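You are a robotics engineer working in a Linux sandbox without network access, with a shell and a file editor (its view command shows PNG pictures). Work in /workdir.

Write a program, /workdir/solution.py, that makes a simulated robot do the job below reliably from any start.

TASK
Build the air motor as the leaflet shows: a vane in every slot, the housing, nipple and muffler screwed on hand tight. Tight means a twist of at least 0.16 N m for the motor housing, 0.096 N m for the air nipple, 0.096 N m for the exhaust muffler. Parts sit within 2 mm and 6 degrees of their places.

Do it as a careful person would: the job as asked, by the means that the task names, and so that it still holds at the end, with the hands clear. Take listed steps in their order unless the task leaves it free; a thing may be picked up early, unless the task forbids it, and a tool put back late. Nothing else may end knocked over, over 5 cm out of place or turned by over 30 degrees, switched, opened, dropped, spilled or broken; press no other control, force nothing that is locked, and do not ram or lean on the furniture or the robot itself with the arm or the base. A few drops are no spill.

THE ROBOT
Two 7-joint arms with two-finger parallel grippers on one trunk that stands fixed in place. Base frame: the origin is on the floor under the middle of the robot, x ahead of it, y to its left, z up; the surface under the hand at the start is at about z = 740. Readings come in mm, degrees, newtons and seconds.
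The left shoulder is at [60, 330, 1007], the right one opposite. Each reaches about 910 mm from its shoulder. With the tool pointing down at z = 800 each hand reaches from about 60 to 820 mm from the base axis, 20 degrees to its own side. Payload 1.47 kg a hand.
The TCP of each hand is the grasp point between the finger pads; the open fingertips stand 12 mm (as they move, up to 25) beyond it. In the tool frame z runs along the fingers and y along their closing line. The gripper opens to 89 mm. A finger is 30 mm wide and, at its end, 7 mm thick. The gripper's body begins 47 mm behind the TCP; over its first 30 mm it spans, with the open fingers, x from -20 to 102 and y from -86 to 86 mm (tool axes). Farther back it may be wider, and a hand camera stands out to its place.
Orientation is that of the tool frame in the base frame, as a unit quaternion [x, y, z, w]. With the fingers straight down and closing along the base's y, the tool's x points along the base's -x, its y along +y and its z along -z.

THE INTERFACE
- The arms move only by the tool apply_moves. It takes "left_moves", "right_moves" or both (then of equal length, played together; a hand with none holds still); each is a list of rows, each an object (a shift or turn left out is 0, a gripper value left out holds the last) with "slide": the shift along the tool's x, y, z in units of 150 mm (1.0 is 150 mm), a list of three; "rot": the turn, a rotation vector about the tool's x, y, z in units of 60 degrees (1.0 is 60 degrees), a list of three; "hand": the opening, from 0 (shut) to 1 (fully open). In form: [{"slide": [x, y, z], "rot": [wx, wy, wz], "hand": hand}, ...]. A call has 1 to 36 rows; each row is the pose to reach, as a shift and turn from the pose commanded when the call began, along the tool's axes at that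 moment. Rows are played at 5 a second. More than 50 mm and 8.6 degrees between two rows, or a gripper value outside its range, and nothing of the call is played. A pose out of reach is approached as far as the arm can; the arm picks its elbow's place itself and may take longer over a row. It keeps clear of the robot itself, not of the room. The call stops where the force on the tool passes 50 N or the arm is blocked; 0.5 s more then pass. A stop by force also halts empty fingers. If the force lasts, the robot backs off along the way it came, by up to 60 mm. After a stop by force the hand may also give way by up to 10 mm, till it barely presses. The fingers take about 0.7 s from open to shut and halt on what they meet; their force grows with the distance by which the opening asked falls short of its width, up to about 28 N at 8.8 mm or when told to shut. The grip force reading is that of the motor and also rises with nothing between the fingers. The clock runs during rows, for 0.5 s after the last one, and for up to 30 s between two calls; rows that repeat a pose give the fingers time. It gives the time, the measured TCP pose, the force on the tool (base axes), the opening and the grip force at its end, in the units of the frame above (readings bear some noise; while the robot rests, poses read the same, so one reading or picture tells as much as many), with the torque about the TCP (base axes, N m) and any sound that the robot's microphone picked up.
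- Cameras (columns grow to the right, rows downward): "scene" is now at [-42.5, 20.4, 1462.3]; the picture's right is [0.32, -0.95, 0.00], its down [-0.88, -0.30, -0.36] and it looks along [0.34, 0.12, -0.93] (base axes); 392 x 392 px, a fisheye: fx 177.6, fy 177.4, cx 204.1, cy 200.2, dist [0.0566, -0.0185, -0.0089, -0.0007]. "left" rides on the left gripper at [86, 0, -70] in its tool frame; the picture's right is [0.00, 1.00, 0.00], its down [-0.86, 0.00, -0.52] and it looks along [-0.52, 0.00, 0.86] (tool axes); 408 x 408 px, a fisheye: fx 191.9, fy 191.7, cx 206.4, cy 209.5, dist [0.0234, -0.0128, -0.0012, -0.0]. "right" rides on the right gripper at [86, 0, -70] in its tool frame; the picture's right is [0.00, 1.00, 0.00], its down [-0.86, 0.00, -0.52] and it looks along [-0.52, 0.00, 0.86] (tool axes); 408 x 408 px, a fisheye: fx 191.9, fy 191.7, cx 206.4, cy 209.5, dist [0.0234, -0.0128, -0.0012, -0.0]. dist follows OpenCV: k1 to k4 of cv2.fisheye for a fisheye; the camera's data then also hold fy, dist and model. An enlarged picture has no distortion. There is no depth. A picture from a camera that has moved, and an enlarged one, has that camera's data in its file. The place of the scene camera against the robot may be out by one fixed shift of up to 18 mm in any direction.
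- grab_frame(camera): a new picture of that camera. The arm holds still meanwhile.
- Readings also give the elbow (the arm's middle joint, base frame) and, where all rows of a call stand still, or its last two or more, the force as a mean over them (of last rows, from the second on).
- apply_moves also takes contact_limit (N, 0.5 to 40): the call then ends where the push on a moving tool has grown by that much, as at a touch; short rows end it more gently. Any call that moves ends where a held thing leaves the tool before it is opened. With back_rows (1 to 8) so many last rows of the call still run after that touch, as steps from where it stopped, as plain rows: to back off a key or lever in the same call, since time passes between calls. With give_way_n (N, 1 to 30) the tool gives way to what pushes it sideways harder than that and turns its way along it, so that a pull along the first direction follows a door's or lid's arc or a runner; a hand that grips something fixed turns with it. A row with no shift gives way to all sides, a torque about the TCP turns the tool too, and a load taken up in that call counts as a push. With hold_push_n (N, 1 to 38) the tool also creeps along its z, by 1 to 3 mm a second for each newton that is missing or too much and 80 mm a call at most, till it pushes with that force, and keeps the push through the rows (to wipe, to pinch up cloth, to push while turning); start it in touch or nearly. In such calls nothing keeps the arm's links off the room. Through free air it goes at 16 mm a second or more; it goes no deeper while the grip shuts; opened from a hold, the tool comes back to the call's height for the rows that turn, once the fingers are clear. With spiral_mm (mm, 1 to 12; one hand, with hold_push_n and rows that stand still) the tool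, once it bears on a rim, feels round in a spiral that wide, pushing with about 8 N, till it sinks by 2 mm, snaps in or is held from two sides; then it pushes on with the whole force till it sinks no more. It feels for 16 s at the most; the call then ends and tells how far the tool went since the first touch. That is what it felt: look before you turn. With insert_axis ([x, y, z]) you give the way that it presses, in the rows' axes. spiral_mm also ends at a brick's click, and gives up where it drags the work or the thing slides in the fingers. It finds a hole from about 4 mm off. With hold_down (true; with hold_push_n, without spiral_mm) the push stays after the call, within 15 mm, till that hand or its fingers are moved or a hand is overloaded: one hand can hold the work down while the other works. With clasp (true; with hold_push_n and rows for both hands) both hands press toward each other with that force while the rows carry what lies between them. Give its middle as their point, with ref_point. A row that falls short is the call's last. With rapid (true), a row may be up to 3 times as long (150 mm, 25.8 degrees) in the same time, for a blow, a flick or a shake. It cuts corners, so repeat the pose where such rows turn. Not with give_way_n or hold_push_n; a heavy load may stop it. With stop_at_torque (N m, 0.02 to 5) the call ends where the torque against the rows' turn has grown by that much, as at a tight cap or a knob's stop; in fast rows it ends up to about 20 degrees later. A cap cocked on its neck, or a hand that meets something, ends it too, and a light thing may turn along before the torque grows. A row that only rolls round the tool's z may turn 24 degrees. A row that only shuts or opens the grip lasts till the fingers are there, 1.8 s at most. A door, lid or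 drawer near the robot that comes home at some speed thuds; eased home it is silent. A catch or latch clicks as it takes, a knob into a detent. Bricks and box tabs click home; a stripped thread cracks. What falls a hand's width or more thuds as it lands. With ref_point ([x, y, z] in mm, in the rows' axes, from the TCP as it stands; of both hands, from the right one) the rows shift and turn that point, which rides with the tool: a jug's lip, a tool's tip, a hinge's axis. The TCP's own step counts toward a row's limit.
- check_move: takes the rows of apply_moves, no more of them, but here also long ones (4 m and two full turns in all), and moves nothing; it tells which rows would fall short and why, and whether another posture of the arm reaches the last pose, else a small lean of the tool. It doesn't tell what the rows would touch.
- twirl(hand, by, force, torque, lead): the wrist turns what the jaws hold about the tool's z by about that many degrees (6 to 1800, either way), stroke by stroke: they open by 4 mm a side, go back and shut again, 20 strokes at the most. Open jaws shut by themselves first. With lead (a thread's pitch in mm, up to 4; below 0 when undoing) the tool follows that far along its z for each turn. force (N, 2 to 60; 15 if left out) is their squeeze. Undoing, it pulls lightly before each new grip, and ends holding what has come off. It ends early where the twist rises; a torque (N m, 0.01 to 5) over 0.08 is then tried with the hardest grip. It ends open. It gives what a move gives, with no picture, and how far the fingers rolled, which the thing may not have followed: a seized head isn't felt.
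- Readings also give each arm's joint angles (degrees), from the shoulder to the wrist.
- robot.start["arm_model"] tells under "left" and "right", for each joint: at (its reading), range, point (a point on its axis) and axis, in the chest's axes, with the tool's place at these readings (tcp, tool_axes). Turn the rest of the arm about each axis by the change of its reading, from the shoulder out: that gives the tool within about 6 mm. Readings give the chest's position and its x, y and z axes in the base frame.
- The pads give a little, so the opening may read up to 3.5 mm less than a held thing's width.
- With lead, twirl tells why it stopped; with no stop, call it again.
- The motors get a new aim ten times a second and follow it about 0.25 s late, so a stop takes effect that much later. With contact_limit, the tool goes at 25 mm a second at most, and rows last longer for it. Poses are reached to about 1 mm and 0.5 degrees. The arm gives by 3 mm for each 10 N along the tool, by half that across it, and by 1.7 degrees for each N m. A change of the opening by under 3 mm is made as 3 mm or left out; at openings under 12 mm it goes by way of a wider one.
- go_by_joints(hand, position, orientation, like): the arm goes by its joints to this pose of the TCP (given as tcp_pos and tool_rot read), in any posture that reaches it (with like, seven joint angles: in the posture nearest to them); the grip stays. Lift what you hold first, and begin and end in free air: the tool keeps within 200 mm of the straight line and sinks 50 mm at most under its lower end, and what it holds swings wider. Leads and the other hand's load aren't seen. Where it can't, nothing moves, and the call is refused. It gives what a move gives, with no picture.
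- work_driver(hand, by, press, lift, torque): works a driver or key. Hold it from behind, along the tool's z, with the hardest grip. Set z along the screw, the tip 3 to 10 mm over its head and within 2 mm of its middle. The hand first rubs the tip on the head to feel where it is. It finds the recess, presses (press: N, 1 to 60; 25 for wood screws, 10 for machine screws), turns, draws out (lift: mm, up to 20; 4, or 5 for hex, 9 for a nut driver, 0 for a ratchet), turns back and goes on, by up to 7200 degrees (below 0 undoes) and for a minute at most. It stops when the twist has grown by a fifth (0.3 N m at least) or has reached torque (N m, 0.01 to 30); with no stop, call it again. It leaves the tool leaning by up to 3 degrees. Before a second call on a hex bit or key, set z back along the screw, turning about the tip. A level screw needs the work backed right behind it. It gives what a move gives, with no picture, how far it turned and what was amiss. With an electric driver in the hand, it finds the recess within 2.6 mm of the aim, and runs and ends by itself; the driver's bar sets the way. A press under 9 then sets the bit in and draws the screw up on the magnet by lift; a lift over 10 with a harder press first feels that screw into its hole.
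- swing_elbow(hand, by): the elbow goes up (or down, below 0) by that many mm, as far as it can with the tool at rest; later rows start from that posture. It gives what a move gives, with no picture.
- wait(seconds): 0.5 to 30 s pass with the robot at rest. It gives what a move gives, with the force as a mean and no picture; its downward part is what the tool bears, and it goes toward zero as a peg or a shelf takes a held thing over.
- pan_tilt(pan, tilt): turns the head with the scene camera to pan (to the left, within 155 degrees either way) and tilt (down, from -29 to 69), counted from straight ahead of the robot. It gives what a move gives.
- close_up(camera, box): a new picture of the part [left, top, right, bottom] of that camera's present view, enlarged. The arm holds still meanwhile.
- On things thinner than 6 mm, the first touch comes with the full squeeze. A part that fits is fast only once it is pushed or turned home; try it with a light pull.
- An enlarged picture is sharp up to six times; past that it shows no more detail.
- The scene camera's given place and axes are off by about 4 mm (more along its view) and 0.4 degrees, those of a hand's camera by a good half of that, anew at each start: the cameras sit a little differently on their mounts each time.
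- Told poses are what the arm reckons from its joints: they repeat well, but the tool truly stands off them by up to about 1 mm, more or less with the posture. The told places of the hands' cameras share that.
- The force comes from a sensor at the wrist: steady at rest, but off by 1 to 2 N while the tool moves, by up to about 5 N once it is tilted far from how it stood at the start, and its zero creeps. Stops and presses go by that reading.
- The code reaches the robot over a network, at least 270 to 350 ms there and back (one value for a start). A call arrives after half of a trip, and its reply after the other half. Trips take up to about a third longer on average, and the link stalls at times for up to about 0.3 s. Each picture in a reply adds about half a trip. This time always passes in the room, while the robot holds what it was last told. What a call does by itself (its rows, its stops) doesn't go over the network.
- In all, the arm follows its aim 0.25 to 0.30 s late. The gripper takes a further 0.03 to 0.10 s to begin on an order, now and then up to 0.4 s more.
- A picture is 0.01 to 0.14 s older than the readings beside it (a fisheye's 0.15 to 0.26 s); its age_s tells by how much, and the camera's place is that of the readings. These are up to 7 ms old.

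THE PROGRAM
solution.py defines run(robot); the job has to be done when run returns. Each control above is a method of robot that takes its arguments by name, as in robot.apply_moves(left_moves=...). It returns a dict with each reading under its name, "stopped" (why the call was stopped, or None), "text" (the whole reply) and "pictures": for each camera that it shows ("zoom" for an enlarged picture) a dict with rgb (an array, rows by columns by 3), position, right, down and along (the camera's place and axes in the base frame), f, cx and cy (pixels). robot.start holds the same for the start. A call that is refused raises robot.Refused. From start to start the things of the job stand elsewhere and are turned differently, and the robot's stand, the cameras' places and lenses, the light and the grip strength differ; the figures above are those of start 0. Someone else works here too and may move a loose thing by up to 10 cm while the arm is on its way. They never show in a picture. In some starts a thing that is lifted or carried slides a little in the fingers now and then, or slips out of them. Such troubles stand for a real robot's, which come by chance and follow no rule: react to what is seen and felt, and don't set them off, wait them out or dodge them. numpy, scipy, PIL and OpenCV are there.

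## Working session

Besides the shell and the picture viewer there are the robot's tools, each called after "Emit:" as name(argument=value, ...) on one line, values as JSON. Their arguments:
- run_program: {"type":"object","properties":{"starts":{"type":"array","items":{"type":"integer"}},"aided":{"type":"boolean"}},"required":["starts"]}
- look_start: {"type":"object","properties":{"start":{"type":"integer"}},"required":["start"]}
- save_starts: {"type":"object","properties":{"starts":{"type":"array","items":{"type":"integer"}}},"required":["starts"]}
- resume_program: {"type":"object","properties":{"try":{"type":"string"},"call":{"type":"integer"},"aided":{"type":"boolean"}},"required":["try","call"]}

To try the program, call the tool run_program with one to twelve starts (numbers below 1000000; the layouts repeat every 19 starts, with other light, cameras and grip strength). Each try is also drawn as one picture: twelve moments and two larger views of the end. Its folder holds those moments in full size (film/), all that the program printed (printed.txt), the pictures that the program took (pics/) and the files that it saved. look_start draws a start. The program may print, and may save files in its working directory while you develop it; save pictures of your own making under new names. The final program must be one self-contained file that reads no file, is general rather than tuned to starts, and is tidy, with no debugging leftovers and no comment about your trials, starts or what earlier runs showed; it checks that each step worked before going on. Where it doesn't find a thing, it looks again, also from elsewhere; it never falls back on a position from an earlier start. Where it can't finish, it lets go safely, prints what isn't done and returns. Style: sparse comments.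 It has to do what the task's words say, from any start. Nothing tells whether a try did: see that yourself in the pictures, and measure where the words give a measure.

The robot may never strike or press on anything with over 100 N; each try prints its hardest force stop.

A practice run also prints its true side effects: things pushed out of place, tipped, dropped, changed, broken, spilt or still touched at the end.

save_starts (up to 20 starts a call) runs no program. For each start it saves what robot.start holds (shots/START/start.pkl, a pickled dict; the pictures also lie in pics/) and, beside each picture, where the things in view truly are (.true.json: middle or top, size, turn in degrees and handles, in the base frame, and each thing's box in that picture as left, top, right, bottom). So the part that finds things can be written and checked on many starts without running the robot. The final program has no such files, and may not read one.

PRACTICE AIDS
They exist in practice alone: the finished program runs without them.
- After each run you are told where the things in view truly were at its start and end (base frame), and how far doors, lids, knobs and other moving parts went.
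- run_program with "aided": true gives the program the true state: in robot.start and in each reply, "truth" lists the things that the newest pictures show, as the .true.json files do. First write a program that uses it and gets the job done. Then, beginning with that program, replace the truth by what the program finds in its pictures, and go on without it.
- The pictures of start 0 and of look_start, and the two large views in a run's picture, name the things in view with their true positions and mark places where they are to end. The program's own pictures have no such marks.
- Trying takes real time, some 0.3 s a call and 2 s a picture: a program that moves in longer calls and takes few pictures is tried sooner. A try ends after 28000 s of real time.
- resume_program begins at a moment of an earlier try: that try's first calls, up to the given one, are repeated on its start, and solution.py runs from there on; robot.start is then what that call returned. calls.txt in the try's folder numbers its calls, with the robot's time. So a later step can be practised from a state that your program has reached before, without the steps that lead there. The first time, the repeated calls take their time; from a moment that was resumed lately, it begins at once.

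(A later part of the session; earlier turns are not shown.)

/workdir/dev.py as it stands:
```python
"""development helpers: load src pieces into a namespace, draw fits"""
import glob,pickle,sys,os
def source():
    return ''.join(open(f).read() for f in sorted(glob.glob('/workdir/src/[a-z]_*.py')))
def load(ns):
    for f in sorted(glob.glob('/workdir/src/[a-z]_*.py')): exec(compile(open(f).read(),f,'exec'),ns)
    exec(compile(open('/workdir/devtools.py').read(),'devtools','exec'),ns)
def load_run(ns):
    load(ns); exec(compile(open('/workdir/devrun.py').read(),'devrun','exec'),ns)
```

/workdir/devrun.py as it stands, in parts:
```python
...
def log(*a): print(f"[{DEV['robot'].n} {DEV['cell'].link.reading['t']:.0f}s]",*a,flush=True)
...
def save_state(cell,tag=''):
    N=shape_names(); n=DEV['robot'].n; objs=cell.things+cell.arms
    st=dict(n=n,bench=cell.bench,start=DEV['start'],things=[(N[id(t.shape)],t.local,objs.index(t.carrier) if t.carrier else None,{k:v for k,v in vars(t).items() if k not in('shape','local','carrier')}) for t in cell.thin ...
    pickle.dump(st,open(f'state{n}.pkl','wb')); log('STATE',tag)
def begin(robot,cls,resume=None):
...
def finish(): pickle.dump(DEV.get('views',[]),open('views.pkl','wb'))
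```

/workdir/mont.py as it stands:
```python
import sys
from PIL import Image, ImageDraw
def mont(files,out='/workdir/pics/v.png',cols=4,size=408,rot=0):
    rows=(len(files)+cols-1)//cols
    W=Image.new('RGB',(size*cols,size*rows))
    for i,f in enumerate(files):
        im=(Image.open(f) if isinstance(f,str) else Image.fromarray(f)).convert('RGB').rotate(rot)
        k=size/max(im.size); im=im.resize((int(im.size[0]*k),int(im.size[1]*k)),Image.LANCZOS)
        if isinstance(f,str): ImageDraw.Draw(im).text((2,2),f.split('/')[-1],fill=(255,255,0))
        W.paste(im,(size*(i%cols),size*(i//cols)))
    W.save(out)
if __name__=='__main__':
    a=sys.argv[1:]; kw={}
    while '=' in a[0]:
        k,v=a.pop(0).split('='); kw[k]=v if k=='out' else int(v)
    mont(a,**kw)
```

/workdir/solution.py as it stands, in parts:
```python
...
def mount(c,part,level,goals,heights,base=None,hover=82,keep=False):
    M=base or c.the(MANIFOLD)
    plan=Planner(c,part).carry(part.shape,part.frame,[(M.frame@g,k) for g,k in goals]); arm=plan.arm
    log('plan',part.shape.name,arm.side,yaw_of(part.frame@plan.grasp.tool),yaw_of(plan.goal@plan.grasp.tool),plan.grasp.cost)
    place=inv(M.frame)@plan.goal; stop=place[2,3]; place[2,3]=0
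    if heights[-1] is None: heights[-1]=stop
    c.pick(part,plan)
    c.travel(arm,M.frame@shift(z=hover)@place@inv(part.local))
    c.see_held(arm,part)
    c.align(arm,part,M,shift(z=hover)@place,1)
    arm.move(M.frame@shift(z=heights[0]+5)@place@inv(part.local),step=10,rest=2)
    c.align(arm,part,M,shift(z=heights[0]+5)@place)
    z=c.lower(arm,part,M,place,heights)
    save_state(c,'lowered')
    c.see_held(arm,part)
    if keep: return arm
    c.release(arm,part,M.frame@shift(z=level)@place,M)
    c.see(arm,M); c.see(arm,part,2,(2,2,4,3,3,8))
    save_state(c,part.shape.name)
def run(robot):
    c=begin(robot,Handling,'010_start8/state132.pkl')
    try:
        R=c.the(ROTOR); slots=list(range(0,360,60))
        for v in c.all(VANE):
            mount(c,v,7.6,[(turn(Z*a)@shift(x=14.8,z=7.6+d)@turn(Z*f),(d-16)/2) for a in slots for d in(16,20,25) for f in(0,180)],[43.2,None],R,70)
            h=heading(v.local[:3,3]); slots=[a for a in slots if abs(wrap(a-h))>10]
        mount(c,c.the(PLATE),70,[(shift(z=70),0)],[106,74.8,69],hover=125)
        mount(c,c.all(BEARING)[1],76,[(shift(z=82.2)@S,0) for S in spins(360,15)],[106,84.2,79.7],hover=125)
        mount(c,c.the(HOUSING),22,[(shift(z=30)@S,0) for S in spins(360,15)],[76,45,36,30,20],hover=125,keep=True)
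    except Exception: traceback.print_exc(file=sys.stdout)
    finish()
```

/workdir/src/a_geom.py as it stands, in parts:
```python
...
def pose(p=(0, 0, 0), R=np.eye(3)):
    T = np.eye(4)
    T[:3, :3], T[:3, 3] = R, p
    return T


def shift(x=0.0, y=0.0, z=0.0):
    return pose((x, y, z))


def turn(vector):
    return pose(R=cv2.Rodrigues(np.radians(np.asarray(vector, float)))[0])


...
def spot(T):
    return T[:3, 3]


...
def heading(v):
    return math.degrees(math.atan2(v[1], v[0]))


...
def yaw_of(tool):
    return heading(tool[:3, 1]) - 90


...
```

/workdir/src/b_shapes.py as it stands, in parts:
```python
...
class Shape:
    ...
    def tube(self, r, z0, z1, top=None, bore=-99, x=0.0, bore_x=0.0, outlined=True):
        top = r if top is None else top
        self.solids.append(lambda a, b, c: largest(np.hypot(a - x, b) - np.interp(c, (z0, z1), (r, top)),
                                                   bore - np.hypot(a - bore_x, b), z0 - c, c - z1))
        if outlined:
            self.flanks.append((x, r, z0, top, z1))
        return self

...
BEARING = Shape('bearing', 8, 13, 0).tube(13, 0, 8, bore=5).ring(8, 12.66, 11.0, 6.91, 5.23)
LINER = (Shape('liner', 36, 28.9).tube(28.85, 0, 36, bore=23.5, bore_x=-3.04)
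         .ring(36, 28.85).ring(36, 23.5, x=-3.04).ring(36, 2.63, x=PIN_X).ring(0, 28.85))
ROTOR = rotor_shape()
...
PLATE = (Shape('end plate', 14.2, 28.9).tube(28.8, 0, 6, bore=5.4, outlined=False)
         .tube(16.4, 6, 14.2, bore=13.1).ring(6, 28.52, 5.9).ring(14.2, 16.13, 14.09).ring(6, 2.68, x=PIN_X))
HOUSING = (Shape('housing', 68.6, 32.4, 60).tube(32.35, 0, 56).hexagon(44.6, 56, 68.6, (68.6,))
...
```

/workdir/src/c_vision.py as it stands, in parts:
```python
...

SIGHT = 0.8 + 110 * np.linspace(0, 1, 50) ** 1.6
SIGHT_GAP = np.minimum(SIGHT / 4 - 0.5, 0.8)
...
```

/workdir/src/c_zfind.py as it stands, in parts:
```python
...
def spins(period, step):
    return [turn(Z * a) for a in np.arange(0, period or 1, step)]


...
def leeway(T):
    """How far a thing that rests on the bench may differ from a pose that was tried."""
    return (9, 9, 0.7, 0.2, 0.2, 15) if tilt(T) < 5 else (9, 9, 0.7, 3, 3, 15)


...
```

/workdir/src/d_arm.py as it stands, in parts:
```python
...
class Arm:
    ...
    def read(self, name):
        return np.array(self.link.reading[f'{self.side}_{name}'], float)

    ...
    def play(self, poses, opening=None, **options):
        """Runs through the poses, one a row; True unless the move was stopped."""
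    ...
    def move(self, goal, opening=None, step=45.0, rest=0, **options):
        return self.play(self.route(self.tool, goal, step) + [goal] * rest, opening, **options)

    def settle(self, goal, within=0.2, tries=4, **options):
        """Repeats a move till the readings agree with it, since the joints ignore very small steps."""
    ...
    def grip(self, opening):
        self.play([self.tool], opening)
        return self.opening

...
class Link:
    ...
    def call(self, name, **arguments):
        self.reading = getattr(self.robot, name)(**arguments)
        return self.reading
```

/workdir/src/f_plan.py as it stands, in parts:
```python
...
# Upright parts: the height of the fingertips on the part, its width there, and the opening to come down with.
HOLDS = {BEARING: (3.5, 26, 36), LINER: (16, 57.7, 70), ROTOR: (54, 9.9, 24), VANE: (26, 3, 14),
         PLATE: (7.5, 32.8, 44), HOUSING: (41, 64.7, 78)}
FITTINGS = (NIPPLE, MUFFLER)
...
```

View /workdir/pics/v.png

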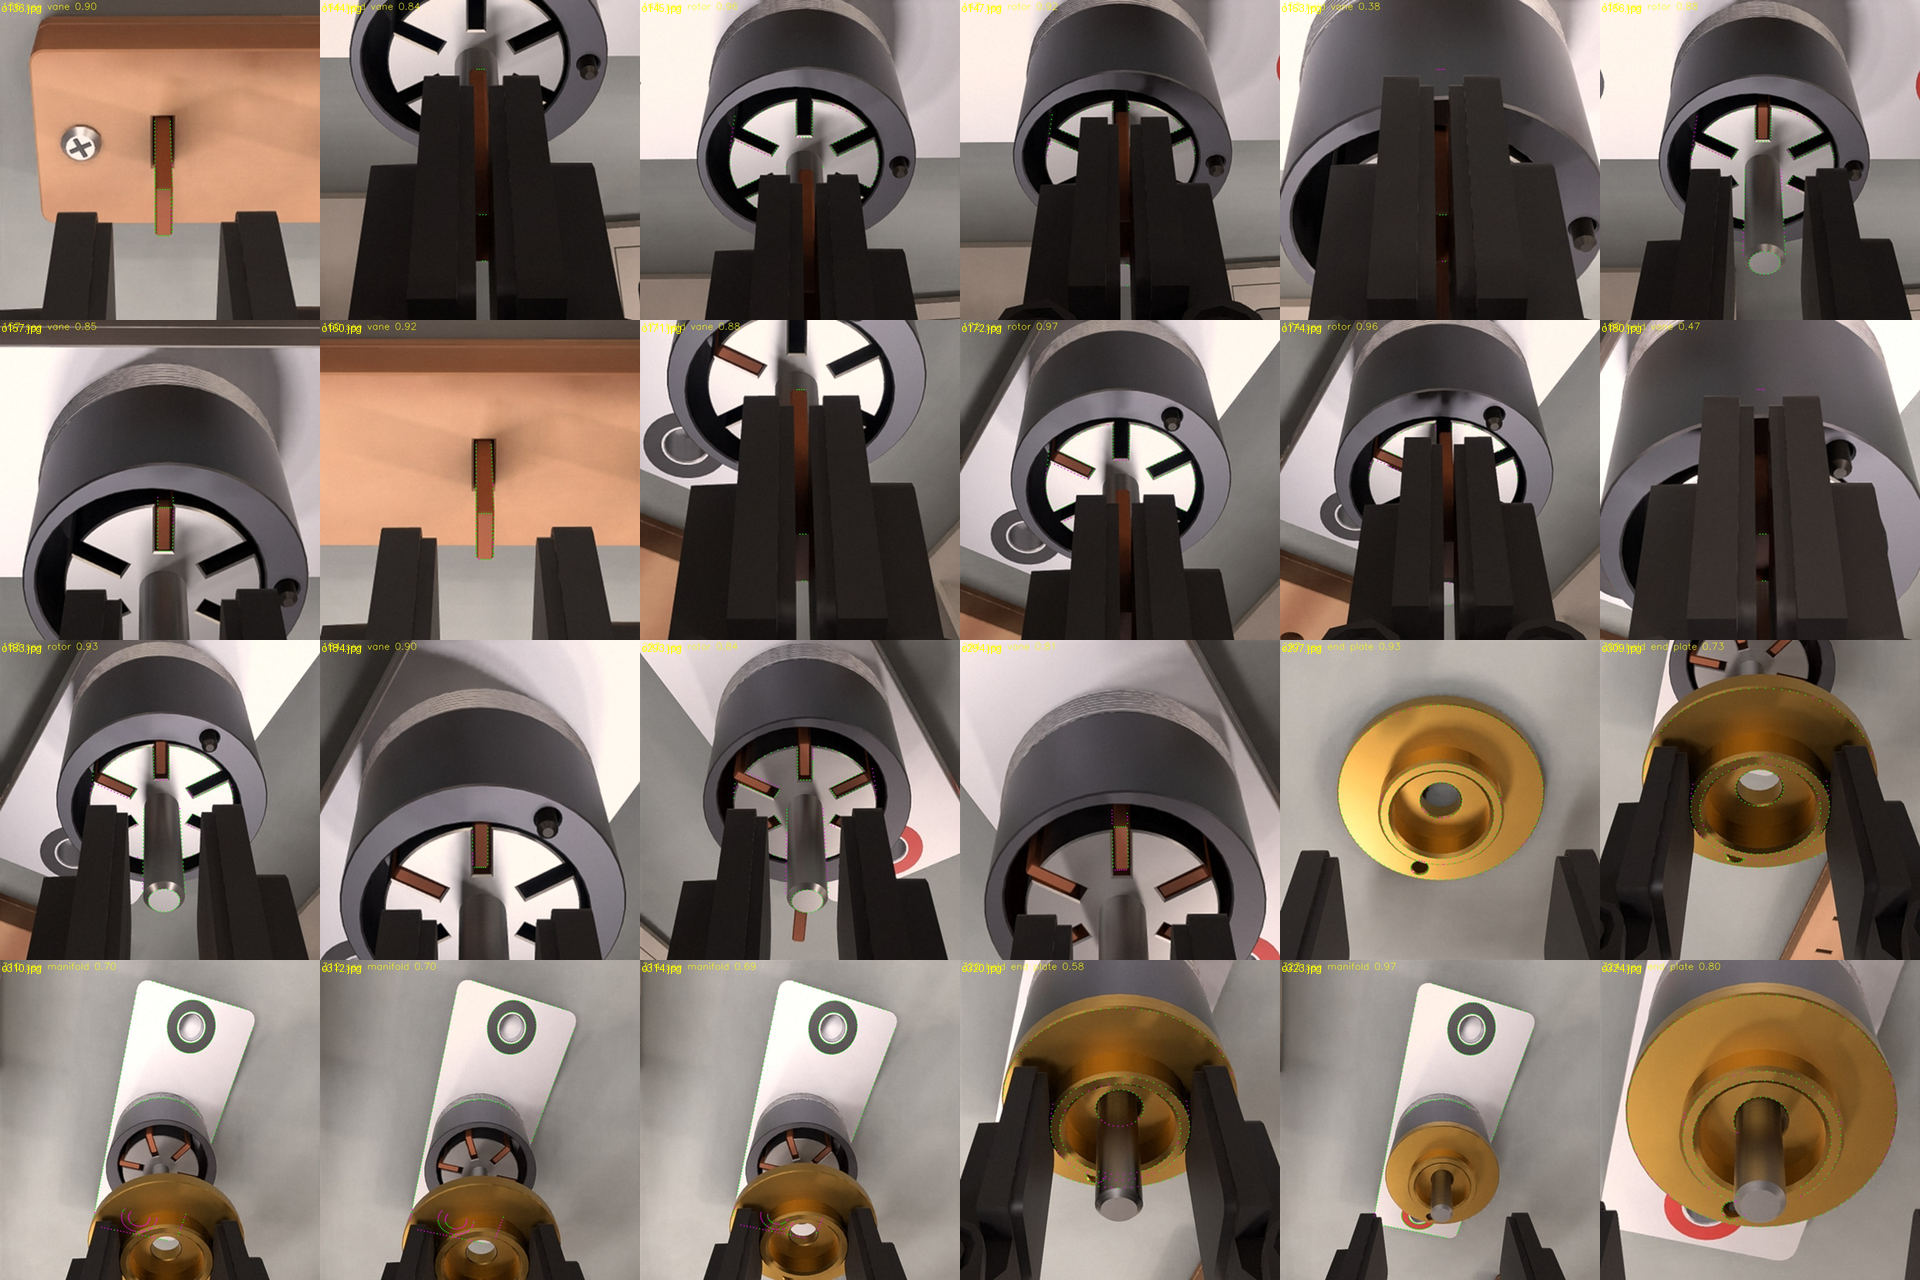

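```bash
cd /workdir && python3 - <<'EOF'
p='/workdir/src/c_vision.py'; s=open(p).read()
s=s.replace("SIGHT = 0.8 + 110 * np.linspace(0, 1, 50) ** 1.6","SIGHT = 0.8 + 160 * np.linspace(0, 1, 60) ** 1.6")
open(p,'w').write(s)
p='/workdir/src/b_shapes.py'; s=open(p).read()
s=s.replace(".tube(16.4, 6, 14.2, bore=13.1)",".tube(17, 6, 13.4, bore=13.1).tube(16.2, 13, 14.2, bore=14, outlined=False)\n         ")
open(p,'w').write(s)
p='/workdir/src/f_plan.py'; s=open(p).read()
s=s.replace("PLATE: (7.5, 32.8, 44)","PLATE: (7.5, 34, 46)").replace("VANE: (26, 3, 14)","VANE: (27.5, 3, 14)")
open(p,'w').write(s)
p='/workdir/src/c_zfind.py'; s=open(p).read()
s=s.replace("(9, 9, 0.7, 0.2, 0.2, 15)","(9, 9, 0.15, 0.2, 0.2, 15)")
open(p,'w').write(s)
p='/workdir/solution.py'; s=open(p).read()
s=s.replace("010_start8/state132.pkl","011_start8/state324.pkl")
a=s.index("        R=c.the(ROTOR)"); b=s.index("        mount(c,c.all(BEARING)[1]")
s=s[:a]+'''        for sh,z in((LINER,34),(ROTOR,26.6),(PLATE,70)): t=c.the(sh); t.local=shift(z=z)@turn(Z*heading(t.local[:3,0]))
'''+s[b:]
s=s.replace("c.see(arm,part,2,(2,2,4,3,3,8))","L=part.local; c.see(arm,part,2,(2,2,4,3,3,8)); part.local=L")
s=s.replace("[(shift(z=30)@S,0) for S in spins(360,15)],[76,45,36,30,20]","[(shift(z=34)@S,0) for S in spins(360,15)],[76,45,36,32,28,24,20]")
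open(p,'w').write(s)
EOF
```

```text
(no output)
```

Emit:
resume_program(try="011_start8", call=324)

```text
start 8: the program ran to its end; ended at 583 s after 42 calls; force stops 0; side effects: motor housing is still touched; picture: runs/012_start8/film.png
truly, at the start (base frame, mm): motor bearing middle [530.0, -183.0, 768.0], turned -90.0 degrees; motor bearing middle [530.0, -239.0, 768.0], turned -90.0 degrees; cylinder liner middle [400.0, 82.0, 758.0], turned 161.0 degrees; slotted rotor middle [463.0, -401.0, 780.0], turned -23.0 degrees; rotor vane middle [410.0, 365.0, 762.0], turned 0.0 degrees; rotor vane middle [410.0, 329.0, 762.0], turned 0.0 degrees; rotor vane middle [410.0, 293.0, 762.0], turned 0.0 degrees; rotor vane middle [410.0, 257.0, 762.0], turned 0.0 degrees; rotor vane middle [410.0, 221.0, 762.0], turned 0.0 degrees; rotor vane middle [410.0, 185.0, 762.0], turned 0.0 degrees; end plate middle [524.0, 392.0, 747.0], turned -101.0 degrees; motor housing middle [357.0, -31.0, 774.0], turned -127.0 degrees; air nipple middle [358.0, -123.0, 748.0], turned -52.0 degrees; exhaust muffler middle [414.0, -228.0, 748.0], turned -55.0 degrees; motor manifold middle [520.0, 30.0, 777.0], turned -90.0 degrees; fuse leaflet middle [726.0, -190.0, 873.0], turned 90.0 degrees
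truly, at the end (base frame, mm): slotted rotor middle [520.0, 30.0, 806.0], turned -29.0 degrees; rotor vane middle [528.0, 16.0, 792.0], turned -60.0 degrees; rotor vane middle [527.0, 43.0, 792.0], turned 60.0 degrees; rotor vane middle [537.0, 30.0, 792.0], turned 1.0 degrees; rotor vane middle [512.0, 43.0, 792.0], turned -60.0 degrees; rotor vane middle [505.0, 30.0, 792.0], turned 1.0 degrees; end plate middle [520.0, 30.0, 817.0], turned -90.0 degrees; motor housing middle [520.0, 30.0, 801.0], turned -136.0 degrees; air nipple middle [358.0, -123.0, 748.0], turned -52.0 degrees; exhaust muffler middle [414.0, -228.0, 748.0], turned -55.0 degrees; motor manifold middle [520.0, 30.0, 777.0], turned -90.0 degrees; fuse leaflet middle [726.0, -190.0, 873.0], turned 90.0 degrees; motor leaflet middle [722.0, 291.0, 873.0], turned -85.0 degrees; filter lid middle [395.0, 700.0, 754.0], turned -90.0 degrees; oil dipstick middle [535.0, 682.0, 785.0], turned -90.0 degrees; filter element middle [395.0, 780.0, 751.0], turned -90.0 degrees
0.48 865.67] h-0.1 z(0.2,-0.0) d [ 0.26 -0.01 -0.34] r [ 0.1 -0.4  0. ]
[336 531s] see manifold 0.98 [519.64 30.25 740.08] h89.9 z(-0.1,-0.1) d [-1.13 -0.07  0.34] r [-0.   0.  -0.1]
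[336 531s] align off [2.   0.52 0.59] [-0.1  0.3 -0.1] F [ 0.3 -0.1 -0.6] 1.92 
[338 534s] see manifold 0.98 [519.82 30.13 739.93] h89.9 z(-0.0,-0.1) d [ 0.18 -0.12 -0.15] r [-0.  0.  0.]
[338 534s] align off [ 0.07 -0.13 -0.36] [-0.   0.3 -0.1] F [ 0.2 -0.1 -0.6] 0.17 
[340 536s] see manifold 0.97 [520.34 29.85 740.08] h89.9 z(-0.0,-0.0) d [ 0.51 -0.29  0.15] r [-0.  0. -0.]
[340 536s] align off [-0.05 -0.09  0.29] [ 0.1 -0.4 -0.1] F [ 0.1 -0.1 -0.4] 0.15 
[341 542s] lower off [-0.08  0.09  2.99] [0.  0.2 0.4] F [ 0.3 -0.3 -0.5] [ 0.1   0.16 82.69] stopped in row 17 (right hand): the force on the tool changed by as much as was asked; the commanded pose now lies on the row's line, as far along as the tool got
[341 542s] STATE lowered
[342 542s] held bearing 0.56 [520.28 29.93 822.94] h0.3 z(0.0,-0.1) d [ 0.16  0.   -0.17] r [0.  0.1 0. ]
[345 546s] see manifold 0.98 [519.83 30.09 740.10] h89.9 z(-0.0,-0.0) d [-0.51  0.24  0.02] r [-0.  0.  0.]
[346 546s] see bearing 0.87 [520.82 29.98 818.03] h-0.1 z(1.2,1.2) d [-0.08 -1.05 77.92] r [-1.3  1.2 -0. ]
[346 546s] STATE bearing
[346 546s] plan housing right -187.7604903530023 -195.07450120022133 0
[349 552s] see housing 0.78 [357.19 -30.63 740.12] h52.8 z(-0.1,0.0) d [-1.02  0.08  0.08] r [-0.  -0.1  0.5]
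[351 557s] down off [-0.26 -0.49  0.11] [ 0.2  0.1 -0.1] F [ 0.3  0.1 -0.5] 
[354 561s] grip off [ 0.04 -0.29 -0.49] [ 0.4 -0.   0.2] F [ 0.5 -0.2 -0.5] 64.8 
[357 566s] held housing 0.77 [520.26 30.51 865.37] h44.5 z(0.2,0.3) d [ 0.52  0.06 -0.55] r [-0.2 -0.1  0.2]
[358 566s] see manifold 0.98 [520.35 30.06 739.92] h89.8 z(-0.0,-0.0) d [ 0.52 -0.02 -0.18] r [ 0.  -0.  -0.1]
[358 566s] align off [0.23 0.85 0.44] [-0.3  0.2 -0.3] F [ 0.1 -0.2 -1.7] 0.52 
[360 570s] see manifold 0.98 [520.27 30.32 740.29] h90.0 z(-0.0,-0.1) d [-0.07  0.26  0.37] r [ 0.  -0.   0.1]
[360 570s] align off [-0.03 -0.38 -0.43] [-0.2 -0.3  0.1] F [ 0.2  0.  -1.6] 0.61 
[365 582s] lower off [ 0.02 -0.34  7.27] [ 0.1  0.  -0.3] F [ 0.2  0.1 -2.2] [-0.23  0.01 27.27] stopped in row 31 (right hand): the force on the tool changed by as much as was asked; the commanded pose now lies on the row's line, as far along as the tool got
[365 582s] STATE lowered
[366 582s] held housing 0.73 [520.28 29.94 767.55] h44.4 z(0.0,-0.0) d [0.05 0.03 0.02] r [-0.2  0.   0.2]
```

```bash
cd /workdir && python3 mont.py cols=3 size=520 runs/012_start8/o342.jpg runs/012_start8/o346.jpg runs/012_start8/o366.jpg; cat > solution.py <<'EOF'
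import sys; sys.path.insert(0,'/workdir')
import dev; dev.load_run(globals())
def run(robot):
    c=begin(robot,Handling,'012_start8/state365.pkl')
    try:
        H=c.the(HOUSING); arm=H.carrier; M=c.the(MANIFOLD)
        log(arm.read('joint angles'))
        for k in range(6):
            r=c.link.call('twirl',hand=arm.side,by=360,force=15,torque=0.3,lead=1.5)
            log(r['text'][:900] if k<2 else r['text'][:330],yaw_of(arm.tool),spot(arm.tool))
            H.put(H.frame,M)
            c.see(arm,M); c.see(arm,H,3,(2,2,4,1,1,30),spins(60,10)); save_state(c)
    except Exception: traceback.print_exc(file=sys.stdout)
    finish()
EOF
```

```text
(no output)
```

View /workdir/pics/v.png

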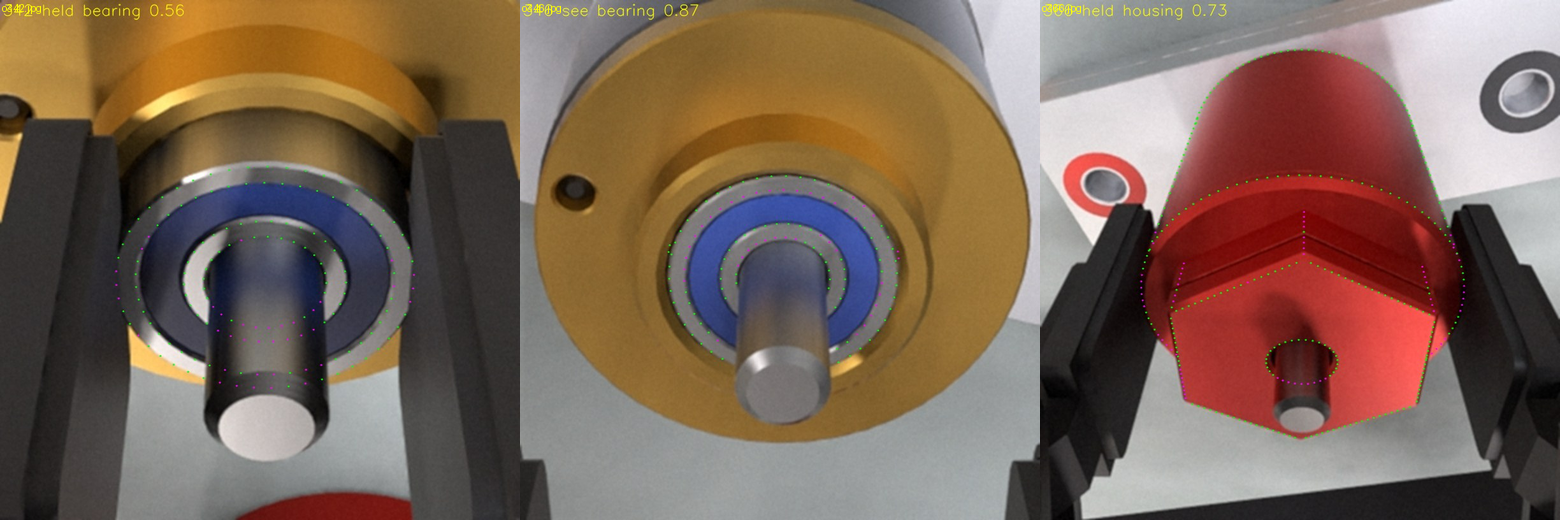

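Emit:
resume_program(try="012_start8", call=365)

```text
start 8: the program ran to its end; ended at 746 s after 18 calls; force stops 0; side effects: none; picture: runs/013_start8/film.png
truly, at the start (base frame, mm): motor bearing middle [530.0, -183.0, 768.0], turned -90.0 degrees; motor bearing middle [530.0, -239.0, 768.0], turned -90.0 degrees; cylinder liner middle [400.0, 82.0, 758.0], turned 161.0 degrees; slotted rotor middle [463.0, -401.0, 780.0], turned -23.0 degrees; rotor vane middle [410.0, 365.0, 762.0], turned 0.0 degrees; rotor vane middle [410.0, 329.0, 762.0], turned 0.0 degrees; rotor vane middle [410.0, 293.0, 762.0], turned 0.0 degrees; rotor vane middle [410.0, 257.0, 762.0], turned 0.0 degrees; rotor vane middle [410.0, 221.0, 762.0], turned 0.0 degrees; rotor vane middle [410.0, 185.0, 762.0], turned 0.0 degrees; end plate middle [524.0, 392.0, 747.0], turned -101.0 degrees; motor housing middle [357.0, -31.0, 774.0], turned -127.0 degrees; air nipple middle [358.0, -123.0, 748.0], turned -52.0 degrees; exhaust muffler middle [414.0, -228.0, 748.0], turned -55.0 degrees; motor manifold middle [520.0, 30.0, 777.0], turned -90.0 degrees; fuse leaflet middle [726.0, -190.0, 873.0], turned 90.0 degrees
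truly, at the end (base frame, mm): motor bearing middle [521.0, 25.0, 820.0], turned -120.0 degrees; cylinder liner middle [521.0, 26.0, 792.0], turned -122.0 degrees; slotted rotor middle [521.0, 25.0, 806.0], turned -61.0 degrees; end plate middle [521.0, 26.0, 817.0], turned -122.0 degrees; motor housing middle [521.0, 26.0, 797.0], turned -164.0 degrees; air nipple middle [358.0, -123.0, 748.0], turned -52.0 degrees; exhaust muffler middle [414.0, -228.0, 748.0], turned -55.0 degrees; motor manifold middle [521.0, 26.0, 777.0], turned -122.0 degrees; fuse leaflet middle [726.0, -190.0, 873.0], turned 90.0 degrees; motor leaflet middle [722.0, 291.0, 873.0], turned -85.0 degrees; filter lid middle [395.0, 700.0, 754.0], turned -90.0 degrees; acorn nut middle [465.0, 735.0, 750.0], turned -90.0 degrees; filter element middle [395.0, 780.0, 751.0], turned -90.0 degrees
1]
[371 665s] STATE 
[372 703s] t: 703.1
left_tcp_pos: [299.5, 449.4, 1001.2]
left_tool_rot: [0.707, -0.707, -0.001, -0.001]
left_ft_force: [0.3, -0.2, 0.2]
left_mean force: [0.18, -0.38, 0.33]
left_ft_torque: [0.03, 0.05, 0.0]
left_opening: 44.1
left_grasp_force: 0.0
left_joint angles: [-0.7, -45.5, -19.5, 146.5, -14.2, 77.7, -101.5]
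left_elbow: [-114.9, 345. -169.44868118587928 [519.3  27.5 824. ]
[373 703s] see manifold 0.95 [519.67 27.39 740.22] h90.3 z(-0.0,-0.1) d [ 0.51 -0.18 -0.04] r [ 0.   0.  -0.2]
[374 703s] see housing 0.83 [519.64 27.43 762.85] h44.9 z(0.1,0.1) d [ 0.06  0.01 22.62] r [-0.  -0.   0.6]
[374 703s] STATE 
[375 717s] t: 716.8
left_tcp_pos: [299.5, 449.4, 1001.2]
left_tool_rot: [0.707, -0.707, -0.001, -0.001]
left_ft_force: [0.3, -0.2, 0.2]
left_mean force: [0.24, -0.29, 0.3]
left_ft_torque: [0.03, 0.05, 0.0]
left_opening: 44.1
left_grasp_force: 0.0
left_joint angles: [-0.7, -45.5, -19.5, 146.5, -14.2, 77.7, -101.5]
left_elbow: [-114.9, 345.0 -176.3329970220736 [518.9  27.3 824. ]
[376 717s] see manifold 0.52 [523.42 27.24 740.22] h89.1 z(-0.1,-0.1) d [ 3.75 -0.15 -0.01] r [-0.  -0.  -1.1]
[377 717s] see housing 0.83 [519.84 27.34 762.87] h42.0 z(-0.0,-0.0) d [-0.03 -0.19 22.65] r [ 0.1 -0.1 -2.9]
[377 717s] STATE 
[378 731s] t: 731.1
left_tcp_pos: [299.5, 449.4, 1001.2]
left_tool_rot: [0.707, -0.707, -0.001, -0.001]
left_ft_force: [0.4, -0.3, 0.2]
left_mean force: [0.31, -0.31, 0.3]
left_ft_torque: [0.05, 0.06, 0.0]
left_opening: 44.1
left_grasp_force: 0.1
left_joint angles: [-0.7, -45.5, -19.5, 146.5, -14.2, 77.7, -101.5]
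left_elbow: [-114.9, 345.0 -190.67004455488507 [518.   27.4 824.5]
[379 731s] see manifold 0.16 [517.57 29.99 740.22] h90.4 z(-0.0,-0.0) d [-2.11  2.61 -0.  ] r [-0.   0.   0.2]
[380 731s] see housing 0.82 [519.84 26.96 763.02] h86.5 z(-0.0,0.0) d [-0.41 -0.18 22.8 ] r [-0.1  0.  44.5]
[380 731s] STATE 
[381 745s] t: 745.0
left_tcp_pos: [299.5, 449.4, 1001.2]
left_tool_rot: [0.707, -0.707, -0.001, -0.001]
left_ft_force: [0.0, -0.5, 0.3]
left_mean force: [0.24, -0.35, 0.34]
left_ft_torque: [0.08, -0.01, 0.0]
left_opening: 44.1
left_grasp_force: 0.1
left_joint angles: [-0.7, -45.5, -19.5, 146.5, -14.2, 77.7, -101.5]
left_elbow: [-114.9, 345 -202.26158152192744 [518.1  27.1 824.4]
[382 745s] see manifold 0.12 [512.23 31.38 740.22] h90.6 z(-0.1,-0.1) d [-7.45  4.   -0.  ] r [-0.  -0.   0.4]
[383 745s] see housing 0.82 [520.92 25.83 763.02] h135.9 z(0.1,0.0) d [-1.54 -1.26 22.79] r [ 0.1  0.1 49.4]
[383 745s] STATE
```

```bash
cd /workdir && cat runs/013_start8/printed.txt | head -60
```

```text
[365 582s] [ 14.   33.9  28.5  98.6 -19.3  52.2  65.2]
[366 611s] t: 611.4
left_tcp_pos: [299.5, 449.4, 1001.2]
left_tool_rot: [0.707, -0.707, -0.001, -0.001]
left_ft_force: [0.2, -0.3, 0.3]
left_mean force: [0.15, -0.28, 0.35]
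left_ft_torque: [0.04, 0.03, 0.01]
left_opening: 44.1
left_grasp_force: 0.1
left_joint angles: [-0.7, -45.5, -19.5, 146.5, -14.2, 77.7, -101.6]
left_elbow: [-114.9, 345.0, 1248.2]
right_tcp_pos: [520.5, 30.0, 827.2]
right_tool_rot: [0.991, -0.132, 0.004, -0.008]
right_ft_force: [0.6, 0.1, -0.5]
right_mean force: [0.53, 0.05, -0.47]
right_ft_torque: [0.01, 0.07, 0.0]
right_opening: 80.4
right_grasp_force: 0.0
right_joint angles: [24.8, 31.1, 15.3, 99.7, -10.0, 49.6, 59.5]
right_elbow: [231.1, -236.0, 1231.9]
chest position: [-0.1, -0.0, 1007.1]
chest axes: [[1.0, 0.0, 0.0], [0.0, 1.0, 0.0], [0.0, 0.0, 1.0]]
head pan, tilt: [15.4, 39.2]
fingers rolled: 360.0
strokes: 4 -195.17131735900472 [520.5  30.  827.2]
[367 611s] see manifold 0.97 [520.20 30.79 740.30] h90.1 z(-0.0,-0.1) d [-0.07  0.46  0.01] r [0.  0.  0.1]
[368 611s] see housing 0.80 [520.27 30.44 766.17] h44.3 z(-0.0,-0.1) d [-0.32 -0.08 25.87] r [-0.5  0.5 -0.3]
[368 611s] STATE 
[369 665s] t: 664.7
left_tcp_pos: [299.5, 449.4, 1001.2]
left_tool_rot: [0.707, -0.707, -0.001, -0.001]
left_ft_force: [0.3, -0.3, 0.5]
left_mean force: [0.42, -0.14, 0.29]
left_ft_torque: [0.05, 0.05, 0.01]
left_opening: 44.1
left_grasp_force: 0.0
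left_joint angles: [-0.7, -45.5, -19.5, 146.5, -14.2, 77.7, -101.6]
left_elbow: [-114.9, 345.0, 1248.2]
right_tcp_pos: [518.2, 26.9, 825.8]
right_tool_rot: [-0.092, 0.996, -0.001, 0.005]
right_ft_force: [0.5, 0.2, -0.6]
right_mean force: [0.74, -0.12, -1.21]
right_ft_torque: [-0.01, 0.07, 0.0]
right_opening: 80.4
right_grasp_force: 0.0
right_joint angles: [91.7, 63.6, -76.4, 95.8, 64.1, 74.6, 171.9]
right_elbow: [103.0, -61.2, 1125.9]
chest position: [-0.1, -0.0, 1007.1]
chest axes: [[1.0, 0.0, 0.0], [0.0, 1.0, 0.0], [0.0, 0.0, 1.0]]
head pan, tilt: [15.4, 39.2]
fingers rolled: 360.0
strokes: 8 10.553997426016409 [518.2  26.9 825.8]
[370 665s] see manifold 0.96 [519.17 27.57 740.26] h90.4 z(-0.1,-0.0) d [-1.03 -3.22 -0.04] r [-0.  -0.   0.4]
[371 665s] see housing 0.74 [519.19 27.61 764.17] h44.5 z(0.0,0.0) d [ 0.07 -0.05 23.9 ] r [-0.1  0.1 -0.1]
[371 665s] STATE 
[372 703s] t: 703.1
left_tcp_pos: [299.5, 449.4, 1001.2]
left_tool_rot: [0.707, -0.707, -0.001, -0.001]
left_ft_force: [0.3, -0.2, 0.2]
left_mean force: [0.18, -0.38, 0.33]
```

```bash
cd /workdir && cat > solution.py <<'EOF'
import sys; sys.path.insert(0,'/workdir')
import dev; dev.load_run(globals())
def run(robot):
    c=begin(robot,Handling,'012_start8/state365.pkl')
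    try:
        H=c.the(HOUSING); arm=H.carrier; M=c.the(MANIFOLD)
        H.put(H.frame,M)
        def rd(*a): log(*a,'F',arm.read('ft_force'),'T',arm.read('ft_torque'),'o',arm.opening,arm.read('grasp_force'),f'yaw {yaw_of(arm.tool):.1f}',spot(arm.tool),arm.read('joint angles').round(),(c.link.reading['stopped'] or '')[:90],[l for l in c.link.reading['text'].split('\n') if 'sound' in l or 'heard' in l])
        T0=pose(spot(arm.tool))@aim(yaw_of(arm.tool))@turn(Z*-20)
        arm.grip(74); arm.move(T0,rest=1); arm.settle(T0)
        for k in range(12):
            arm.grip(60)
            ok=arm.play([T0@shift(z=.7)@turn(Z*a) for a in (0,23,46,69,92,92)],stop_at_torque=.06); rd('stroke',k)
            if not ok: break
            arm.grip(74); arm.play([T0@turn(Z*a) for a in (69,46,23,0,0)])
        arm.grip(74); arm.move(T0,rest=2); c.see(arm,M); c.see(arm,H,3,(2,2,4,1,1,30),spins(60,10)); save_state(c)
        arm.grip(0); rd('shut')
        arm.play([T0@shift(z=z) for z in(1,2,3,4,5,5)]); rd('push')
        for a in range(4,90,4):
            arm.play([T0@shift(z=5)@turn(Z*a)]*2); rd(a)
        arm.grip(74); rd('open'); c.see(arm,M,20,guesses=spins(360,5)); c.see(arm,H,3,(2,2,4,1,1,30),spins(60,10))
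    except Exception: traceback.print_exc(file=sys.stdout)
    finish()
EOF
```

```text
(no output)
```

Emit:
resume_program(try="012_start8", call=365)

```text
start 8: the program ran to its end; ended at 644 s after 47 calls; force stops 0; side effects: none; picture: runs/014_start8/film.png
truly, at the start (base frame, mm): motor bearing middle [530.0, -183.0, 768.0], turned -90.0 degrees; motor bearing middle [530.0, -239.0, 768.0], turned -90.0 degrees; cylinder liner middle [400.0, 82.0, 758.0], turned 161.0 degrees; slotted rotor middle [463.0, -401.0, 780.0], turned -23.0 degrees; rotor vane middle [410.0, 365.0, 762.0], turned 0.0 degrees; rotor vane middle [410.0, 329.0, 762.0], turned 0.0 degrees; rotor vane middle [410.0, 293.0, 762.0], turned 0.0 degrees; rotor vane middle [410.0, 257.0, 762.0], turned 0.0 degrees; rotor vane middle [410.0, 221.0, 762.0], turned 0.0 degrees; rotor vane middle [410.0, 185.0, 762.0], turned 0.0 degrees; end plate middle [524.0, 392.0, 747.0], turned -101.0 degrees; motor housing middle [357.0, -31.0, 774.0], turned -127.0 degrees; air nipple middle [358.0, -123.0, 748.0], turned -52.0 degrees; exhaust muffler middle [414.0, -228.0, 748.0], turned -55.0 degrees; motor manifold middle [520.0, 30.0, 777.0], turned -90.0 degrees; fuse leaflet middle [726.0, -190.0, 873.0], turned 90.0 degrees
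truly, at the end (base frame, mm): slotted rotor middle [520.0, 31.0, 806.0], turned -49.0 degrees; motor housing middle [520.0, 31.0, 800.0], turned -44.0 degrees; air nipple middle [358.0, -123.0, 748.0], turned -52.0 degrees; exhaust muffler middle [414.0, -228.0, 748.0], turned -55.0 degrees; motor manifold middle [520.0, 31.0, 777.0], turned -110.0 degrees; fuse leaflet middle [726.0, -190.0, 873.0], turned 90.0 degrees; motor leaflet middle [722.0, 291.0, 873.0], turned -85.0 degrees; filter lid middle [395.0, 700.0, 754.0], turned -90.0 degrees; oil dipstick middle [535.0, 682.0, 785.0], turned -90.0 degrees; filter element middle [395.0, 780.0, 751.0], turned -90.0 degrees
03.0 [518.2  30.3 821. ] [ 16.  34.  26.  99. -18.  52.  72.]  []
[395 623s] 32 F [5.7 0.2 5.7] T [-0.09  0.05  0.02] o 64.8 25.8 yaw -207.1 [518.2  30.3 821. ] [ 17.  34.  25.  99. -17.  51.  76.]  []
[396 624s] 36 F [4.5 1.3 4.4] T [-0.07  0.04  0.02] o 64.8 25.8 yaw -210.9 [518.1  30.3 821. ] [ 18.  34.  24.  99. -17.  51.  80.]  []
[397 625s] 40 F [ 2.  -0.2  2.7] T [ 0.01 -0.06  0.03] o 64.8 25.6 yaw -214.9 [518.2  30.3 820.9] [ 18.  33.  23.  99. -16.  51.  83.]  []
[398 627s] 44 F [1.2 0.1 2.2] T [-0.01  0.11  0.02] o 64.8 25.2 yaw -218.9 [518.2  30.3 820.9] [ 19.  33.  22.  99. -15.  51.  87.]  []
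[399 628s] 48 F [-1.9 -1.5  0.5] T [0.05 0.01 0.01] o 64.8 25.8 yaw -223.2 [518.2  30.4 820.9] [ 20.  33.  22.  99. -15.  51.  91.]  []
[400 629s] 52 F [-3.6 -0.2 -0.5] T [ 0.06 -0.06  0.02] o 64.8 25.9 yaw -227.2 [518.3  30.4 820.9] [ 21.  33.  21.  99. -14.  51.  94.]  []
[401 630s] 56 F [-3.4  0.1 -0.4] T [0.   0.13 0.02] o 64.8 25.8 yaw -231.1 [518.3  30.4 820.9] [ 21.  33.  20.  99. -14.  51.  98.]  []
[402 632s] 60 F [-2.9  0.8 -0.3] T [0.05 0.1  0.03] o 64.8 25.7 yaw -234.9 [520.1  30.4 821. ] [ 22.  33.  19.  99. -13.  51. 101.]  []
[403 633s] 64 F [-1.4  2.1 -2. ] T [0.08 0.11 0.02] o 64.8 25.7 yaw -239.0 [520.1  30.4 821. ] [ 23.  33.  18.  99. -13.  51. 105.]  []
[404 634s] 68 F [  0.3  -0.1 -10.1] T [-0.01  0.08  0.  ] o 64.8 25.7 yaw -243.2 [521.   29.3 821.1] [ 23.  32.  17.  99. -12.  51. 109.]  []
[405 635s] 72 F [  0.3   0.  -10.5] T [ 0.    0.03 -0.01] o 64.8 25.3 yaw -247.0 [519.9  30.5 822.3] [ 24.  32.  17.  99. -11.  50. 112.]  []
[406 637s] 76 F [  0.4  -0.3 -10.5] T [0.04 0.06 0.  ] o 64.8 25.0 yaw -251.0 [519.8  30.5 822.7] [ 25.  32.  16.  99. -11.  50. 116.]  []
[407 638s] 80 F [  0.2   0.  -10.6] T [ 0.    0.03 -0.01] o 64.8 25.5 yaw -255.3 [519.4  30.2 821.9] [ 26.  32.  15.  99. -10.  51. 120.]  []
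[408 639s] 84 F [  0.3   0.  -10.8] T [ 0.    0.05 -0.01] o 64.8 25.4 yaw -258.8 [519.1  30.7 823. ] [ 26.  32.  14.  99. -10.  50. 123.]  []
[409 640s] 88 F [  0.5  -0.1 -10.8] T [0.01 0.08 0.  ] o 64.8 25.6 yaw -263.0 [520.3  30.5 822.4] [ 27.  32.  14.  99.  -9.  51. 127.]  []
[410 642s] open F [ 0.5  0.  -0.5] T [0.02 0.07 0.  ] o 74.4 0.0 yaw -262.9 [520.3  30.3 822.9] [ 27.  32.  13.  99.  -9.  50. 127.]  []
[411 642s] see manifold 0.97 [520.81 31.18 740.34] h69.8 z(-0.0,-0.1) d [0.8  0.93 0.  ] r [  0.    0.  -20.2]
[412 642s] see housing 0.77 [520.83 31.15 767.14] h76.1 z(-0.0,-0.1) d [ 0.01 -0.04 26.81] r [ 0.  -0.1 -4.3]
```

```bash
cd /workdir && cat runs/014_start8/printed.txt | head -30
```

```text
[373 594s] stroke 0 F [ 0.9  2.4 -0.4] T [0.09 0.03 0.  ] o 64.8 12.8 yaw -267.3 [520.1  31.4 826.7] [ 25.  32.  15.  99. -10.  51. 132.]  []
[377 600s] stroke 1 F [ 0.6 -0.7  1.8] T [ 0.03  0.05 -0.04] o 64.8 13.0 yaw -267.1 [520.1  30.6 827.3] [ 25.  32.  15.  99. -10.  51. 131.]  []
[381 605s] stroke 2 F [ 0.6 -0.8 -0.3] T [0.06 0.01 0.02] o 64.8 13.2 yaw -175.2 [520.3  30.4 827.6] [ 12.  35.  31.  98. -22.  54.  47.] stopped in row 2 (right hand): the torque grew by the amount asked; the commanded pose is  []
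[384 608s] see manifold 0.94 [520.01 30.26 740.34] h90.0 z(-0.0,-0.1) d [-0.27 -0.07  0.04] r [ 0.  0. -0.]
[385 608s] see housing 0.81 [520.18 30.12 767.11] h100.6 z(0.1,-0.0) d [-0.1  -0.18 26.77] r [-0.2 -0.1 56. ]
[385 608s] STATE 
[386 611s] shut F [ 0.3 -0.2 -0.4] T [0.02 0.01 0.  ] o 64.8 25.9 yaw -175.2 [519.1  30.  827.9] [ 12.  35.  32.  98. -22.  53.  47.]  []
[387 613s] push F [-6.2 -5.3 10.7] T [-0.09  0.13 -0.06] o 64.8 26.1 yaw -175.3 [519.3  30.1 827.8] [ 12.  35.  32.  98. -22.  53.  47.]  []
[388 614s] 4 F [-2.9 -3.7 11.1] T [-0.11  0.15  0.01] o 64.8 25.7 yaw -178.9 [521.3  30.6 823.8] [ 13.  35.  30.  98. -22.  52.  51.]  []
[389 616s] 8 F [-1.  -4.5 13. ] T [-0.05  0.07  0.04] o 64.8 25.6 yaw -183.1 [521.3  30.6 823.8] [ 13.  35.  30.  98. -21.  52.  55.]  []
[390 617s] 12 F [ 0.3 -4.  14. ] T [-0.11  0.06  0.03] o 64.8 26.3 yaw -187.2 [521.3  30.6 823.7] [ 14.  35.  29.  98. -21.  52.  58.]  []
[391 618s] 16 F [ 3.2 -2.4 13.8] T [-0.09 -0.05  0.03] o 64.8 26.0 yaw -190.9 [521.3  30.4 823.4] [ 14.  34.  28.  98. -20.  52.  61.]  []
[392 619s] 20 F [ 6.2 -1.  11.3] T [0.07 0.   0.03] o 64.8 25.9 yaw -195.2 [520.3  30.7 821.2] [ 15.  35.  27.  98. -19.  52.  66.]  []
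[393 620s] 24 F [9.3 1.4 9. ] T [-0.11  0.01  0.04] o 64.8 26.0 yaw -199.2 [520.2  30.7 821.2] [ 16.  34.  26.  98. -18.  52.  69.]  []
[394 622s] 28 F [6.7 0.8 7. ] T [-0.08 -0.07  0.02] o 64.8 25.7 yaw -203.0 [518.2  30.3 821. ] [ 16.  34.  26.  99. -18.  52.  72.]  []
[395 623s] 32 F [5.7 0.2 5.7] T [-0.09  0.05  0.02] o 64.8 25.8 yaw -207.1 [518.2  30.3 821. ] [ 17.  34.  25.  99. -17.  51.  76.]  []
[396 624s] 36 F [4.5 1.3 4.4] T [-0.07  0.04  0.02] o 64.8 25.8 yaw -210.9 [518.1  30.3 821. ] [ 18.  34.  24.  99. -17.  51.  80.]  []
[397 625s] 40 F [ 2.  -0.2  2.7] T [ 0.01 -0.06  0.03] o 64.8 25.6 yaw -214.9 [518.2  30.3 820.9] [ 18.  33.  23.  99. -16.  51.  83.]  []
[398 627s] 44 F [1.2 0.1 2.2] T [-0.01  0.11  0.02] o 64.8 25.2 yaw -218.9 [518.2  30.3 820.9] [ 19.  33.  22.  99. -15.  51.  87.]  []
[399 628s] 48 F [-1.9 -1.5  0.5] T [0.05 0.01 0.01] o 64.8 25.8 yaw -223.2 [518.2  30.4 820.9] [ 20.  33.  22.  99. -15.  51.  91.]  []
[400 629s] 52 F [-3.6 -0.2 -0.5] T [ 0.06 -0.06  0.02] o 64.8 25.9 yaw -227.2 [518.3  30.4 820.9] [ 21.  33.  21.  99. -14.  51.  94.]  []
[401 630s] 56 F [-3.4  0.1 -0.4] T [0.   0.13 0.02] o 64.8 25.8 yaw -231.1 [518.3  30.4 820.9] [ 21.  33.  20.  99. -14.  51.  98.]  []
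[402 632s] 60 F [-2.9  0.8 -0.3] T [0.05 0.1  0.03] o 64.8 25.7 yaw -234.9 [520.1  30.4 821. ] [ 22.  33.  19.  99. -13.  51. 101.]  []
[403 633s] 64 F [-1.4  2.1 -2. ] T [0.08 0.11 0.02] o 64.8 25.7 yaw -239.0 [520.1  30.4 821. ] [ 23.  33.  18.  99. -13.  51. 105.]  []
[404 634s] 68 F [  0.3  -0.1 -10.1] T [-0.01  0.08  0.  ] o 64.8 25.7 yaw -243.2 [521.   29.3 821.1] [ 23.  32.  17.  99. -12.  51. 109.]  []
[405 635s] 72 F [  0.3   0.  -10.5] T [ 0.    0.03 -0.01] o 64.8 25.3 yaw -247.0 [519.9  30.5 822.3] [ 24.  32.  17.  99. -11.  50. 112.]  []
[406 637s] 76 F [  0.4  -0.3 -10.5] T [0.04 0.06 0.  ] o 64.8 25.0 yaw -251.0 [519.8  30.5 822.7] [ 25.  32.  16.  99. -11.  50. 116.]  []
[407 638s] 80 F [  0.2   0.  -10.6] T [ 0.    0.03 -0.01] o 64.8 25.5 yaw -255.3 [519.4  30.2 821.9] [ 26.  32.  15.  99. -10.  51. 120.]  []
[408 639s] 84 F [  0.3   0.  -10.8] T [ 0.    0.05 -0.01] o 64.8 25.4 yaw -258.8 [519.1  30.7 823. ] [ 26.  32.  14.  99. -10.  50. 123.]  []
[409 640s] 88 F [  0.5  -0.1 -10.8] T [0.01 0.08 0.  ] o 64.8 25.6 yaw -263.0 [520.3  30.5 822.4] [ 27.  32.  14.  99.  -9.  51. 127.]  []
```

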